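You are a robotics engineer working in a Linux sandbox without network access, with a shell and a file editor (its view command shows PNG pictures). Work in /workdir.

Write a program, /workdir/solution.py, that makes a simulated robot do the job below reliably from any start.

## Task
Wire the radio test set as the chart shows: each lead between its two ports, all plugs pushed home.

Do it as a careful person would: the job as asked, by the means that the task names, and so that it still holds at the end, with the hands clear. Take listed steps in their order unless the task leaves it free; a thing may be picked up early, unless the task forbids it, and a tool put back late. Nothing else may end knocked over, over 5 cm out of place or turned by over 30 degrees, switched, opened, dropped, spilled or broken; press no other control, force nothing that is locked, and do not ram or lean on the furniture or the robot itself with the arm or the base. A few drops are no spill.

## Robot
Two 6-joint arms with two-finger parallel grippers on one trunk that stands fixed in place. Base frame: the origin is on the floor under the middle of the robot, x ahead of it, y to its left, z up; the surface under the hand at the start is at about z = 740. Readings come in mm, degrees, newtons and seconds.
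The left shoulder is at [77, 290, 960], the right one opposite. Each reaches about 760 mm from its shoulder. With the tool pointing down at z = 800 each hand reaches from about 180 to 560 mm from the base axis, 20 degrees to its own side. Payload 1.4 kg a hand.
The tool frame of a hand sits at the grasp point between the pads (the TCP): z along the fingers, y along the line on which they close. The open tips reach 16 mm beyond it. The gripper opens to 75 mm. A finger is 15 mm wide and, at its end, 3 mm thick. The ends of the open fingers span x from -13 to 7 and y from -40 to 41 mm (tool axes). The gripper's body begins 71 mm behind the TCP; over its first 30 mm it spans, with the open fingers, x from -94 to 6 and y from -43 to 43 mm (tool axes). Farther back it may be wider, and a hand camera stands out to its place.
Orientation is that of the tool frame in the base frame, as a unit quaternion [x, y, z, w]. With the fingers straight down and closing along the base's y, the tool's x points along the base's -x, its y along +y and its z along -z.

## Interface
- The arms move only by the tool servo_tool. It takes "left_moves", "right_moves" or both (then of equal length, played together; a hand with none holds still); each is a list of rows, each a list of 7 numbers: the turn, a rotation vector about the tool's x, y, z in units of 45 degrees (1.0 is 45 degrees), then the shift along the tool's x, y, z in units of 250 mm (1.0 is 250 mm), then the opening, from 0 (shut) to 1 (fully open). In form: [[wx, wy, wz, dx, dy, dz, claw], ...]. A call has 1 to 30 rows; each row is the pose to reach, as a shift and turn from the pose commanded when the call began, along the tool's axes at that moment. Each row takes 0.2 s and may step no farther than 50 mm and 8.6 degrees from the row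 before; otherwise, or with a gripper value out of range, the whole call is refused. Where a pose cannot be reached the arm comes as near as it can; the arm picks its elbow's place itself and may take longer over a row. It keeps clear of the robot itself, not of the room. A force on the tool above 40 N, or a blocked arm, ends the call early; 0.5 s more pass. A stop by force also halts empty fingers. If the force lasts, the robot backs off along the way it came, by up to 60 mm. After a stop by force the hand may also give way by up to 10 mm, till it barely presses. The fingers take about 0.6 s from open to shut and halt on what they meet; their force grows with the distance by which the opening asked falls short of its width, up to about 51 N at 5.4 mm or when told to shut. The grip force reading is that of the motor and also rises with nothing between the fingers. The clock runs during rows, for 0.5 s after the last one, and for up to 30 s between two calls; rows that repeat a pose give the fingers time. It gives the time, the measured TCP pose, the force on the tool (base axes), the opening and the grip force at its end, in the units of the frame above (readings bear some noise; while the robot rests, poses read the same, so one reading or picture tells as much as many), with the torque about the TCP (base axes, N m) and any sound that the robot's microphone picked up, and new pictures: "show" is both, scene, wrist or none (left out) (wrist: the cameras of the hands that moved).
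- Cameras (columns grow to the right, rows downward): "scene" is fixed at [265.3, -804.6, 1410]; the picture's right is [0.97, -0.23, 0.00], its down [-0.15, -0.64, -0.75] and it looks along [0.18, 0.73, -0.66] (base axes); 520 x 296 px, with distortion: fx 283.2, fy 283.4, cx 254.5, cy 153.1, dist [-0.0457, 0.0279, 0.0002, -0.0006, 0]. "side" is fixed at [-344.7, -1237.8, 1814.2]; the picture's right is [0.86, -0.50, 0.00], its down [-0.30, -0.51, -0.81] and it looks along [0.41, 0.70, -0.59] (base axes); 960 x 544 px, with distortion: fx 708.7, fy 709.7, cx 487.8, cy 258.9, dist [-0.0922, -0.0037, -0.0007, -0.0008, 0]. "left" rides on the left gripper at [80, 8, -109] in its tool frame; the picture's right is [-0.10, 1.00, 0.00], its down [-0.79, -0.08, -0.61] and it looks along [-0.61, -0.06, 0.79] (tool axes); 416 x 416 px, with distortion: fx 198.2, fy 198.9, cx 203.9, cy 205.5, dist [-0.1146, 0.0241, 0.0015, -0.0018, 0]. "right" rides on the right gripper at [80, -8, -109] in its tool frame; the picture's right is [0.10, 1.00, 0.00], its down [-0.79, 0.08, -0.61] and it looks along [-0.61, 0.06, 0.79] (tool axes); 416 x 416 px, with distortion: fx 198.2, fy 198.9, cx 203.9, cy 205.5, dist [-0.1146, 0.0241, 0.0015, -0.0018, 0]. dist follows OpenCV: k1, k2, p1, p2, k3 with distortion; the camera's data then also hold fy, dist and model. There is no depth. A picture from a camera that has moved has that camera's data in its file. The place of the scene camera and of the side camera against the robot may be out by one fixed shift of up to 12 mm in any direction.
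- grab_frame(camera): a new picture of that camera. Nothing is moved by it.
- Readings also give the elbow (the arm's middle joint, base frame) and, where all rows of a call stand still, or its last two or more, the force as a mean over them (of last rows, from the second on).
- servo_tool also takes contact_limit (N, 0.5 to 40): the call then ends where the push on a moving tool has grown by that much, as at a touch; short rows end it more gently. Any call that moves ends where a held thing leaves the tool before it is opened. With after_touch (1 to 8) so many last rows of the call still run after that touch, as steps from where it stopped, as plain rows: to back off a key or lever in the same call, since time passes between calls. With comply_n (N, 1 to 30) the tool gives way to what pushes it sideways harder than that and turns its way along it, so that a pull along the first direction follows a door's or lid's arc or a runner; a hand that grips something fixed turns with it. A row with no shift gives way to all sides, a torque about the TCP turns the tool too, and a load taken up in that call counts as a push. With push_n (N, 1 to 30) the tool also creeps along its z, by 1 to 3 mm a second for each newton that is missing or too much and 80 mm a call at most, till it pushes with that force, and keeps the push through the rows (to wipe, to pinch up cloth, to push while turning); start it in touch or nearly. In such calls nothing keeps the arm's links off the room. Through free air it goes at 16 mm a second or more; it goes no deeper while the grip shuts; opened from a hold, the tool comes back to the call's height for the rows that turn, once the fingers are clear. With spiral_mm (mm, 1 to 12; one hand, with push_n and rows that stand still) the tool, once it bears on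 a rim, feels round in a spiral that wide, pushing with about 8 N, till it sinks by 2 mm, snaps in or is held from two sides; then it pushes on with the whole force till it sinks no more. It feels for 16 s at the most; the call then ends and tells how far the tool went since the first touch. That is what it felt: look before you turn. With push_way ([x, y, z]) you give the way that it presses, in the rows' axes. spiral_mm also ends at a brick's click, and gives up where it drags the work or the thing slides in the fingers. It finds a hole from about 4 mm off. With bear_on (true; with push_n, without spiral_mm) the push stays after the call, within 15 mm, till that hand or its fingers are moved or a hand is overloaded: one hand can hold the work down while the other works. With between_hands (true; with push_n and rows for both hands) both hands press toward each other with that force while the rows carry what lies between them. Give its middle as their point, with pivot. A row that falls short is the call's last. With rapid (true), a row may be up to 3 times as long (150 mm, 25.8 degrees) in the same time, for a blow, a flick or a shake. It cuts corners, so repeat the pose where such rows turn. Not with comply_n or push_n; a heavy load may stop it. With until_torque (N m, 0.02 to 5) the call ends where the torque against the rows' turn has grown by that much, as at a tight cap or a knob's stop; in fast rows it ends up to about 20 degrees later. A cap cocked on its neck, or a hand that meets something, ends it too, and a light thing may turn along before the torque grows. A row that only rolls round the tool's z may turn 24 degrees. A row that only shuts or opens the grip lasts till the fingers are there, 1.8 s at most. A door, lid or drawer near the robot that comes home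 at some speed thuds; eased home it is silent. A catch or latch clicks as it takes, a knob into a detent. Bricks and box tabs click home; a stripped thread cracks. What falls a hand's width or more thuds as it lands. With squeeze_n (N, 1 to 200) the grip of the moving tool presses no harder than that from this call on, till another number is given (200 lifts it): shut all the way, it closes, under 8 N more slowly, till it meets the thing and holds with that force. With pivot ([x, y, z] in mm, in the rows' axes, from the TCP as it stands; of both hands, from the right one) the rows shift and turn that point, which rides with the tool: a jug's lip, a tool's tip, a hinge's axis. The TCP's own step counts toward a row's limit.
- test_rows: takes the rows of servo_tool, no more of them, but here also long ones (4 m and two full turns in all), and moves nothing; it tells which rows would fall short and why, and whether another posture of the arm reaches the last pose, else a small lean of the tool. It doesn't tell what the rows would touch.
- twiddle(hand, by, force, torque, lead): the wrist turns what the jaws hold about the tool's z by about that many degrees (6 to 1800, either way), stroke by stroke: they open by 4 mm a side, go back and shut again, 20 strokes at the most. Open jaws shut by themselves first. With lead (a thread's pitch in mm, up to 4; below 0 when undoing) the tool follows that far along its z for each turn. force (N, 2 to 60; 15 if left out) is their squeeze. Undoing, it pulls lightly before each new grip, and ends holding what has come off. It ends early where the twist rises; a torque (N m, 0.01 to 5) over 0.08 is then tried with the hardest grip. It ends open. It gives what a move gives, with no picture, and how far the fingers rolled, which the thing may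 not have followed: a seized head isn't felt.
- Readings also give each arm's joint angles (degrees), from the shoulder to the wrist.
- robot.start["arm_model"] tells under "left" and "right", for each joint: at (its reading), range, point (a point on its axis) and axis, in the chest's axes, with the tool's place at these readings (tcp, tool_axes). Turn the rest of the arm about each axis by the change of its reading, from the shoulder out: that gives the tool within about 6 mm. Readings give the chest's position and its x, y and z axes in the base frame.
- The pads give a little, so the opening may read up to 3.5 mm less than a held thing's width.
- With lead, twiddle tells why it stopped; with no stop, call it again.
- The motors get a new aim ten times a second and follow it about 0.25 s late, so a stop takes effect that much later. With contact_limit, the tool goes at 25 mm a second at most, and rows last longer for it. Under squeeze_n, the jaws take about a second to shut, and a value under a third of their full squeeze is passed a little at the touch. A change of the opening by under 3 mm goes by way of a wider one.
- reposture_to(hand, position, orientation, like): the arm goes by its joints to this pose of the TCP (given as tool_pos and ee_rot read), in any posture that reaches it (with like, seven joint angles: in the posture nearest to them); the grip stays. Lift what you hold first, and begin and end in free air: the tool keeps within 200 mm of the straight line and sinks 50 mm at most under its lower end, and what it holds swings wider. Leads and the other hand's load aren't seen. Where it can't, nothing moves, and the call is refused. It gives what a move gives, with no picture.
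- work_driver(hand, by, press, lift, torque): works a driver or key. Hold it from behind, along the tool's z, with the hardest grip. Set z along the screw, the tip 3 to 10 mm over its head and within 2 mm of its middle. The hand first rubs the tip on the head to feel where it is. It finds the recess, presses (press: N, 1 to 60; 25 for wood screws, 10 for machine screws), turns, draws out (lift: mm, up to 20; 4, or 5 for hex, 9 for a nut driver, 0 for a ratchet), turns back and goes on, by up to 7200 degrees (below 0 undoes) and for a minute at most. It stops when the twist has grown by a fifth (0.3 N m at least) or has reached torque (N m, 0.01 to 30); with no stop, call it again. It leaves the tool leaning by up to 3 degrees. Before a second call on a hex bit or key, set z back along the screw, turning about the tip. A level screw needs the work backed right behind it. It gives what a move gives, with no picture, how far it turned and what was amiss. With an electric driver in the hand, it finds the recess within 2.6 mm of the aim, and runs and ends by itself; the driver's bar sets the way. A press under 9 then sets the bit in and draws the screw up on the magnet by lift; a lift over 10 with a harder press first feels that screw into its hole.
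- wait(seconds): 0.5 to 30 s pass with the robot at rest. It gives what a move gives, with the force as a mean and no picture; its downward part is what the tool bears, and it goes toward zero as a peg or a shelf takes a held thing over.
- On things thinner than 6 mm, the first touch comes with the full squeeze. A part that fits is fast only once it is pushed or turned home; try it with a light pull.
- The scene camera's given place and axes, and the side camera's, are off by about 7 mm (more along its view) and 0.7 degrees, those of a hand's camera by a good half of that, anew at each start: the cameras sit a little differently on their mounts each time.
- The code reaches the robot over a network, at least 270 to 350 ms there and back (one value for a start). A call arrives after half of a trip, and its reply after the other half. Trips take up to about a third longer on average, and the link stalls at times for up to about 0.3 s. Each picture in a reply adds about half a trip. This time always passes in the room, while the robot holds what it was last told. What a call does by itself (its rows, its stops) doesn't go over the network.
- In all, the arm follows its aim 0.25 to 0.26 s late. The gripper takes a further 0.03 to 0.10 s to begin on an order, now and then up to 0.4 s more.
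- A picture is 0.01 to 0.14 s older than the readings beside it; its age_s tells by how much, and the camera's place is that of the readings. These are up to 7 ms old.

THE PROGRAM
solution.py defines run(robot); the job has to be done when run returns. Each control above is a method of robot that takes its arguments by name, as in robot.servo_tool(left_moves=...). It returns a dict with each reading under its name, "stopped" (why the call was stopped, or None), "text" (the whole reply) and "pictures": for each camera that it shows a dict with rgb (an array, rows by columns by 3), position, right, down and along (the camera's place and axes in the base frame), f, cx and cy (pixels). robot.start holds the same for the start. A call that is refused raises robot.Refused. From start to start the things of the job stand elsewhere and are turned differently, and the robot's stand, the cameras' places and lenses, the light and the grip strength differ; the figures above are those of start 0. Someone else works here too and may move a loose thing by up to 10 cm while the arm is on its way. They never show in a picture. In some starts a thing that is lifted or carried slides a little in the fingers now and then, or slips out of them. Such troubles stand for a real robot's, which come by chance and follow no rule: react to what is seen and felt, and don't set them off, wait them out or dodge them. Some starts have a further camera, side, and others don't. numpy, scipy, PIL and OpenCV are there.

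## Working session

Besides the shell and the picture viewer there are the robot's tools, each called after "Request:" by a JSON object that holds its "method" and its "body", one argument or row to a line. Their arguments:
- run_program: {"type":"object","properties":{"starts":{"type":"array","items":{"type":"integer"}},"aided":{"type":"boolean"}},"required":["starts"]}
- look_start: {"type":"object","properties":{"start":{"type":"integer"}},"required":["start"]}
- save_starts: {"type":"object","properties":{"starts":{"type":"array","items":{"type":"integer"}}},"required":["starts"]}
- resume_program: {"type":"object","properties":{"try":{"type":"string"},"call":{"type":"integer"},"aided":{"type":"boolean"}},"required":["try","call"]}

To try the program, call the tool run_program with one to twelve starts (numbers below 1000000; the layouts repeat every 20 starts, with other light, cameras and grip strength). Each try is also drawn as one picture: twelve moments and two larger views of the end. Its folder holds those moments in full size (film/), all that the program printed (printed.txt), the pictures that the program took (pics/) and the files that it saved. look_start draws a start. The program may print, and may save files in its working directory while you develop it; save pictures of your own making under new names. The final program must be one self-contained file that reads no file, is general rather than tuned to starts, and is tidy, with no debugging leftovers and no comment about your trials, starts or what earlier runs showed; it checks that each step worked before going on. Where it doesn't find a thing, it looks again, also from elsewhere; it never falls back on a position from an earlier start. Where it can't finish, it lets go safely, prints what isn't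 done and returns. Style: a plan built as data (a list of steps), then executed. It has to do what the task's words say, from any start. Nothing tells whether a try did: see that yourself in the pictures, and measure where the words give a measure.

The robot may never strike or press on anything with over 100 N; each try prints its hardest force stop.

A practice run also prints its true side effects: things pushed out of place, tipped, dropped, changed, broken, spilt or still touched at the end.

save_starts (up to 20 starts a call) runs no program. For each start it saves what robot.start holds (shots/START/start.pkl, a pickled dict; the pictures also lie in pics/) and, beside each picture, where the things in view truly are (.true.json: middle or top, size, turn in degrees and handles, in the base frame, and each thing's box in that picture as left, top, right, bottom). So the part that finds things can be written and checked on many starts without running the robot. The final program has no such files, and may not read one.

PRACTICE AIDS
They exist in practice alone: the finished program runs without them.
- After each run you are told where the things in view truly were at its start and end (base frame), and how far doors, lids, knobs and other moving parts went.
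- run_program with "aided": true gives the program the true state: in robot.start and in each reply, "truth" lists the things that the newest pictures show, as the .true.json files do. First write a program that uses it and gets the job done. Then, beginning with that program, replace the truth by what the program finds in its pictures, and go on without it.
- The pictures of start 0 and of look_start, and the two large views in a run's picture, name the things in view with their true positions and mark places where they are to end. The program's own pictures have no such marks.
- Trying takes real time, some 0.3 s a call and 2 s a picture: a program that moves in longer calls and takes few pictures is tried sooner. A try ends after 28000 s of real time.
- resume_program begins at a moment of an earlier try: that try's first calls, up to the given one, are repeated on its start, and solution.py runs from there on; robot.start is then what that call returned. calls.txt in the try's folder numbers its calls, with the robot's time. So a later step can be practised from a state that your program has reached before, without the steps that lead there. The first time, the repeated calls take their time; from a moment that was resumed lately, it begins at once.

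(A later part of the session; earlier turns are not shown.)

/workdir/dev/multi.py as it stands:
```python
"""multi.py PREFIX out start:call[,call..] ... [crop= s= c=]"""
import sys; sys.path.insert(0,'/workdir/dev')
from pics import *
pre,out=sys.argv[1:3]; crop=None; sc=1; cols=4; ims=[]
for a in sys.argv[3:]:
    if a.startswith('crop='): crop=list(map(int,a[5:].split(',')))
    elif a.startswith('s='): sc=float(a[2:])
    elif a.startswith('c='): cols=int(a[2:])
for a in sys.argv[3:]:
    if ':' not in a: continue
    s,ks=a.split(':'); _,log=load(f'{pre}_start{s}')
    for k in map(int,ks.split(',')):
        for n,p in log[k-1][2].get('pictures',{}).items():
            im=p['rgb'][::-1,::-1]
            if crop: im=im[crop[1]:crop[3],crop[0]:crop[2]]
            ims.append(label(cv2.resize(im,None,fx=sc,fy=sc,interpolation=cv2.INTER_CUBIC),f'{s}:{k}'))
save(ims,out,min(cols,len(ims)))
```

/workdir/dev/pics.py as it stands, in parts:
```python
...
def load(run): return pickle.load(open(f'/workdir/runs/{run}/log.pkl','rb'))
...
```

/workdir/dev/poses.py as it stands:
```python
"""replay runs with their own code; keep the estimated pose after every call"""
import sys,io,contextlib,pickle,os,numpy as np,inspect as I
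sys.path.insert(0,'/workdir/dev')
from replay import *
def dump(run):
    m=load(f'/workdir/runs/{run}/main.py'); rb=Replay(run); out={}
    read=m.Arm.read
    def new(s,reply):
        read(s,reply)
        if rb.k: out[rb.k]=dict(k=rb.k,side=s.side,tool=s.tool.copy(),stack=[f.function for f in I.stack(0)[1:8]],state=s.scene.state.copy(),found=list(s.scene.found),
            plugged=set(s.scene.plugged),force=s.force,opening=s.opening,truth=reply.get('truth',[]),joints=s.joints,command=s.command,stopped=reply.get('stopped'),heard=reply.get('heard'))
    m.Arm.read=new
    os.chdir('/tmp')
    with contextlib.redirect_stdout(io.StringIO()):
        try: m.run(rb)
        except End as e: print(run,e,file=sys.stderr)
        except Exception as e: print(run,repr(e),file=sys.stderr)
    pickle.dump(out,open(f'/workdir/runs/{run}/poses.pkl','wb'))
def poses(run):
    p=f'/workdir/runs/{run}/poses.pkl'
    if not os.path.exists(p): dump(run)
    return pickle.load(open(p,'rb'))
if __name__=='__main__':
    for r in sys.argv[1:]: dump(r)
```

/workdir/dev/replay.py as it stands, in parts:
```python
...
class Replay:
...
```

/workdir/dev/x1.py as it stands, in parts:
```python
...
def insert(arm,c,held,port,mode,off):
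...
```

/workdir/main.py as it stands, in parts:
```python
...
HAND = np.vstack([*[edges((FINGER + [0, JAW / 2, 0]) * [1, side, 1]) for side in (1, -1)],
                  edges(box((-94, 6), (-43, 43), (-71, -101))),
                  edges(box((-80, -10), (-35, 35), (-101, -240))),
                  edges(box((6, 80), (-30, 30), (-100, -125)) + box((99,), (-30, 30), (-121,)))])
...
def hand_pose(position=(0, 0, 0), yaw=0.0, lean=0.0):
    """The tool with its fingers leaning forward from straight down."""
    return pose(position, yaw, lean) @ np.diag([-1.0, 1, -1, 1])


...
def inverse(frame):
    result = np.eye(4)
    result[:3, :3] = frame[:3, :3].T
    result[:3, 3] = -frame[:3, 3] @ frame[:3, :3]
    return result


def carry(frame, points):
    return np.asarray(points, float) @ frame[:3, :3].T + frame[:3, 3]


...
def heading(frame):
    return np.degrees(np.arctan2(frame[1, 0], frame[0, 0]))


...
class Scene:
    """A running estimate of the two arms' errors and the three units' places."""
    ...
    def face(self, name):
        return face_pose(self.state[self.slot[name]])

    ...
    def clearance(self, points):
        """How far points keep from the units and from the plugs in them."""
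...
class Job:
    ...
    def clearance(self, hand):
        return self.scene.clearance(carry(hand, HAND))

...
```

```bash
cd /workdir && cat > /tmp/blk.py <<'EOF'
import sys; sys.path.insert(0,'/workdir/dev')
from poses import *
m=load('/workdir/main.py')
for run,ks in (('020_start5',range(142,190)),('020_start5',range(298,308)),('020_start16',range(169,216))):
    P=poses(run)
    for k in ks:
        if k not in P: continue
        d=P[k]
        if np.linalg.norm(d['force'])<8: continue
        sc=m.Scene(); sc.state=d['state']; sc.found=d['found']; sc.plugged=d['plugged']
        F=m.inverse(sc.face('chamber'))@d['tool']
        pts=m.carry(d['tool'],m.HAND); cl=[sc.clearance(p[None]) for p in pts]; i=int(np.argmin(cl))
        # the top edge and left corner edge of the chamber in the tool's frame
        T=m.inverse(F)
        print(run[4:],k,d['stack'][3:5],'tcp',F[:3,3].round(1),'hd',round(m.heading(F@m.hand_pose())),'f',d['force'].round(),'clear',round(cl[i],1),m.HAND[i].round(),m.carry(F,m.HAND[i]).round(),'corner',m.carry(T,(0,105,130)).round(), m.carry(T,(0,-105,130)).round())
EOF
python /tmp/blk.py
```

```text
start5 144 ['settle', 'take'] tcp [-28.3 123.   32.8] hd 9 f [-11.   0.   7.] clear 8.5 [-88. -16. -53.] [ -6. 110. 133.] corner [-89. -22. -47.] [ -67. -229.  -71.]
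start5 145 ['settle', 'take'] tcp [-27.2 122.5  32.4] hd 9 f [-16.   0.  10.] clear 7.8 [-88. -16. -53.] [ -5. 110. 133.] corner [-89. -21. -47.] [ -68. -229.  -71.]
start5 146 ['take', 'connect'] tcp [-21.  122.6  29.6] hd 9 f [-32.   2.  21.] clear 5.5 [-20. -16.   4.] [ -4. 109.  43.] corner [-90. -21. -48.] [ -69. -229.  -72.]
start5 147 ['take', 'connect'] tcp [-21.  122.5  29.6] hd 9 f [-32.   2.  21.] clear 5.5 [-20. -16.   4.] [ -4. 109.  43.] corner [-90. -21. -48.] [ -69. -229.  -72.]
start5 151 ['settle', 'take'] tcp [-27.7 123.5  34.3] hd 10 f [-12.   0.   9.] clear 8.3 [-74. -20. -46.] [ -8. 107. 120.] corner [-87. -23. -47.] [ -63. -230.  -73.]
start5 152 ['take', 'connect'] tcp [-20.2 122.4  31.3] hd 10 f [-32.   1.  21.] clear 5.0 [-20. -16.   4.] [ -3. 109.  45.] corner [-88. -22. -47.] [ -65. -229.  -73.]
start5 153 ['take', 'connect'] tcp [-20.1 123.2  31.2] hd 10 f [-32.   2.  21.] clear 5.6 [-33. -17.  -9.] [ -4. 109.  63.] corner [-88. -22. -47.] [ -64. -229.  -74.]
start5 157 ['settle', 'take'] tcp [-27.1 123.3  34.6] hd 10 f [-9.  1.  7.] clear 8.3 [-74. -20. -46.] [ -8. 106. 120.] corner [-87. -23. -46.] [ -63. -229.  -73.]
start5 158 ['take', 'connect'] tcp [-20.6 123.3  31.8] hd 11 f [-30.   1.  21.] clear 5.9 [-33. -17.  -9.] [ -4. 109.  64.] corner [-88. -23. -47.] [ -63. -230.  -74.]
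start5 159 ['take', 'connect'] tcp [-20.5 123.1  31.9] hd 11 f [-30.   2.  21.] clear 5.7 [-33. -17.  -9.] [ -4. 109.  64.] corner [-88. -22. -47.] [ -64. -229.  -74.]
start5 163 ['settle', 'take'] tcp [-28.1 124.8  35.6] hd 10 f [-16.   2.  12.] clear 8.9 [-74. -20. -46.] [ -9. 108. 121.] corner [-86. -24. -46.] [ -62. -231.  -72.]
start5 165 ['take', 'connect'] tcp [-19.9 124.2  31.7] hd 10 f [-22.   2.  17.] clear 6.3 [-33. -17.  -9.] [ -4. 110.  64.] corner [-88. -23. -47.] [ -65. -231.  -72.]
start5 166 ['take', 'connect'] tcp [-19.8 123.9  31.6] hd 10 f [-22.   2.  16.] clear 6.0 [-33. -17.  -9.] [ -4. 110.  63.] corner [-88. -23. -47.] [ -65. -230.  -72.]
start5 170 ['settle', 'take'] tcp [-27.  122.6  33.9] hd 10 f [-11.   0.   8.] clear 8.5 [-74. -20. -46.] [ -8. 105. 120.] corner [-87. -22. -46.] [ -64. -229.  -72.]
start5 171 ['take', 'connect'] tcp [-20.7 122.7  31.2] hd 10 f [-29.   2.  20.] clear 5.6 [-20. -16.   4.] [ -3. 110.  45.] corner [-88. -22. -47.] [ -65. -229.  -73.]
start5 172 ['take', 'connect'] tcp [-20.6 122.5  31.2] hd 10 f [-29.   1.  20.] clear 5.4 [-20. -16.   4.] [ -3. 109.  45.] corner [-88. -22. -47.] [ -65. -229.  -73.]
start5 176 ['settle', 'take'] tcp [-29.2 124.6  33.5] hd 10 f [-8.  1.  6.] clear 9.9 [-74. -20. -46.] [ -9. 108. 119.] corner [-88. -24. -47.] [ -65. -232.  -71.]
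start5 178 ['take', 'connect'] tcp [-21.9 124.2  30.3] hd 10 f [-24.   1.  17.] clear 7.4 [-33. -17.  -9.] [ -6. 110.  62.] corner [-89. -24. -47.] [ -67. -231.  -72.]
start5 179 ['take', 'connect'] tcp [-21.9 124.8  30.3] hd 10 f [-23.   2.  16.] clear 7.8 [-33. -17.  -9.] [ -5. 111.  62.] corner [-89. -24. -47.] [ -66. -232.  -72.]
start5 183 ['settle', 'take'] tcp [-25.1 124.9  37.3] hd 9 f [-15.   1.  11.] clear 7.2 [-74. -20. -46.] [ -7. 108. 123.] corner [-84. -24. -46.] [ -61. -231.  -70.]
start5 184 ['settle', 'take'] tcp [-24.7 124.4  36.8] hd 10 f [-23.   2.  16.] clear 7.0 [-74. -20. -46.] [ -6. 108. 123.] corner [-84. -24. -46.] [ -60. -231.  -71.]
start5 185 ['settle', 'take'] tcp [-24.6 124.2  36.8] hd 10 f [-24.   2.  17.] clear 6.8 [-74. -20. -46.] [ -6. 108. 123.] corner [-84. -24. -46.] [ -59. -231.  -71.]
start5 186 ['settle', 'take'] tcp [-24.6 124.   36.7] hd 10 f [-26.   3.  17.] clear 6.7 [-74. -20. -46.] [ -6. 107. 123.] corner [-84. -23. -46.] [ -59. -230.  -72.]
start5 300 ['settle', 'take'] tcp [-28.2 119.3  37.9] hd 18 f [-11.  -1.   9.] clear 8.5 [-74. -20. -46.] [ -8. 105. 124.] corner [-84. -23. -44.] [ -41. -224.  -89.]
start5 301 ['settle', 'take'] tcp [-27.3 118.7  37.3] hd 18 f [-19.  -0.  15.] clear 8.0 [-61. -19. -33.] [ -8. 106. 105.] corner [-84. -22. -44.] [ -42. -223.  -89.]
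start5 302 ['settle', 'take'] tcp [-27.2 118.9  37.2] hd 18 f [-21.  -0.  15.] clear 8.1 [-47. -18. -21.] [ -8. 107.  87.] corner [-84. -22. -44.] [ -42. -223.  -89.]
start5 303 ['settle', 'take'] tcp [-27.1 119.3  37.2] hd 18 f [-21.  -0.  15.] clear 8.1 [-61. -19. -33.] [ -8. 106. 105.] corner [-84. -23. -44.] [ -42. -223.  -89.]
start16 172 ['take', 'connect'] tcp [-33.2 -87.3  28. ] hd 31 f [-10.   2.   7.] clear 10.8 [-88. -13. -50.] [-11. -88. 128.] corner [-161.  148.   28.] [-90. -33. -51.]
start16 173 ['take', 'connect'] tcp [-32.3 -84.6  28. ] hd 31 f [-9.  2.  7.] clear 9.9 [-88. -13. -50.] [-10. -85. 128.] corner [-160.  146.   27.] [-89. -35. -53.]
start16 181 ['take', 'connect'] tcp [-33.9 -85.7  27.7] hd 31 f [-9.  2.  7.] clear 11.3 [-88. -13. -50.] [-11. -87. 127.] corner [-160.  146.   31.] [-91. -34. -51.]
start16 182 ['take', 'connect'] tcp [-33.2 -83.5  27.4] hd 31 f [-9.  2.  7.] clear 10.6 [-88. -13. -50.] [-11. -85. 127.] corner [-160.  144.   30.] [-89. -36. -53.]
start16 187 ['take', 'connect'] tcp [-33.6 -86.9  27.7] hd 31 f [-9.  1.  7.] clear 11.0 [-88. -13. -50.] [-11. -87. 127.] corner [-160.  148.   27.] [-90. -34. -51.]
start16 188 ['take', 'connect'] tcp [-32.6 -84.   27.8] hd 31 f [-9.  1.  7.] clear 10.3 [-88. -13. -50.] [-10. -85. 127.] corner [-159.  146.   26.] [-89. -36. -53.]
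start16 193 ['take', 'connect'] tcp [-33.6 -87.   27.2] hd 30 f [-8.  1.  6.] clear 11.1 [-88. -13. -50.] [-11. -88. 127.] corner [-160.  149.   26.] [-91. -34. -51.]
start16 194 ['take', 'connect'] tcp [-32.7 -84.3  27.3] hd 31 f [-7.  1.  6.] clear 10.3 [-88. -13. -50.] [-10. -85. 127.] corner [-159.  147.   25.] [-90. -36. -53.]
start16 200 ['take', 'connect'] tcp [-35.3 -85.5  25.5] hd 30 f [-7.  2.  6.] clear 12.2 [-88. -13. -50.] [-12. -86. 125.] corner [-162.  147.   26.] [-93. -35. -52.]
start16 201 ['take', 'connect'] tcp [-34.4 -82.8  25.4] hd 31 f [-7.  1.  6.] clear 10.3 [-74. -13. -39.] [-12. -84. 107.] corner [-161.  144.   25.] [-91. -37. -54.]
start16 206 ['take', 'connect'] tcp [-35.8 -86.2  26.9] hd 30 f [-8.  1.  6.] clear 11.4 [-88. -13. -50.] [-11. -87. 126.] corner [-160.  149.   26.] [-92. -34. -52.]
start16 207 ['take', 'connect'] tcp [-35.2 -84.3  26.9] hd 30 f [-8.  1.  6.] clear 10.9 [-88. -13. -50.] [-11. -86. 126.] corner [-159.  147.   26.] [-91. -35. -53.]
start16 213 ['take', 'connect'] tcp [-36.2 -84.7  27.4] hd 30 f [-11.   2.   8.] clear 11.3 [-88. -13. -50.] [-11. -86. 126.] corner [-161.  146.   27.] [-91. -35. -53.]
start16 214 ['take', 'connect'] tcp [-35.2 -82.2  27.4] hd 31 f [-11.   2.   7.] clear 9.4 [-61. -13. -28.] [-12. -84.  91.] corner [-160.  143.   27.] [-89. -37. -54.]
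```

```bash
cd /workdir && cat > /tmp/blk2.py <<'EOF'
import sys; sys.path.insert(0,'/workdir/dev')
from poses import *
m=load('/workdir/main.py')
for run,ks in (('020_start5',(143,144,145,146,152,163,183,186,300,302)),('020_start16',(170,171,172,181,200,213))):
    P=poses(run); log=Replay(run).log
    for k in ks:
        d=P[k]; r=log[k-1][2]; R=d['tool'][:3,:3]
        f=R.T@np.array(r['right_wrist_force']); t=R.T@np.array(r['right_ft_torque'])*1000
        p=np.cross(f,t)/(f@f); u=f/np.linalg.norm(f)
        print(k,f.round(),t.round(),'line at z=-50',(p+u*(-50-p[2])/u[2]).round(),'dir',u.round(2), 'lean',round(np.degrees(np.arccos(-R[2,2]))))
EOF
python /tmp/blk2.py; python dev/multi.py 020 out 5:143 16:170 c=2 s=2.2 crop=60,40,416,320
```

```text
143 [-0. -0. -2.] [ 1. 59. 14.] line at z=-50 [ 25.  -7. -50.] dir [-0.1 -0.1 -1. ] lean 48
144 [  2.   2. -13.] [  580. -1238.   -46.] line at z=-50 [-88. -38. -50.] dir [ 0.2  0.1 -1. ] lean 48
145 [  2.   3. -19.] [  773. -1835.   -61.] line at z=-50 [-90. -33. -50.] dir [ 0.1  0.1 -1. ] lean 48
146 [  4.   7. -38.] [ 1635. -3521.  -356.] line at z=-50 [-86. -34. -50.] dir [ 0.1  0.2 -1. ] lean 52
152 [  2.   7. -37.] [ 1635. -3396.  -284.] line at z=-50 [-87. -35. -50.] dir [ 0.1  0.2 -1. ] lean 52
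163 [ 1.  1. -6.] [ 419. -667. -179.] line at z=-50 [-114.  -64.  -50.] dir [ 0.2  0.1 -1. ] lean 48
183 [  1.   4. -19.] [  859. -1636.  -162.] line at z=-50 [-82. -34. -50.] dir [ 0.   0.2 -1. ] lean 48
186 [  4.   7. -31.] [ 1351. -2619.  -215.] line at z=-50 [-77. -33. -50.] dir [ 0.1  0.2 -1. ] lean 48
300 [  0.   2. -14.] [  647. -1184.  -171.] line at z=-50 [-84. -38. -50.] dir [ 0.   0.2 -1. ] lean 49
302 [  2.   6. -25.] [ 1216. -2077.  -499.] line at z=-50 [-80. -36. -50.] dir [ 0.1  0.2 -1. ] lean 49
170 [ 0.  1. -2.] [-31.  44.   4.] line at z=-50 [ 24.  54. -50.] dir [ 0.1  0.6 -0.8] lean 48
171 [-0.  2. -2.] [-33.   8.   7.] line at z=-50 [ -6.  62. -50.] dir [-0.1  0.7 -0.8] lean 48
172 [ -0.   6. -10.] [ 569. -683. -344.] line at z=-50 [-67. -26. -50.] dir [-0.   0.6 -0.8] lean 49
181 [-2.  7. -9.] [ 590. -681. -279.] line at z=-50 [-67. -24. -50.] dir [-0.1  0.6 -0.8] lean 50
200 [-0.  6. -8.] [ 427. -567. -260.] line at z=-50 [-62. -14. -50.] dir [-0.1  0.6 -0.8] lean 49
213 [ -0.   7. -12.] [ 586. -834. -303.] line at z=-50 [-64. -18. -50.] dir [-0.   0.5 -0.8] lean 48
```

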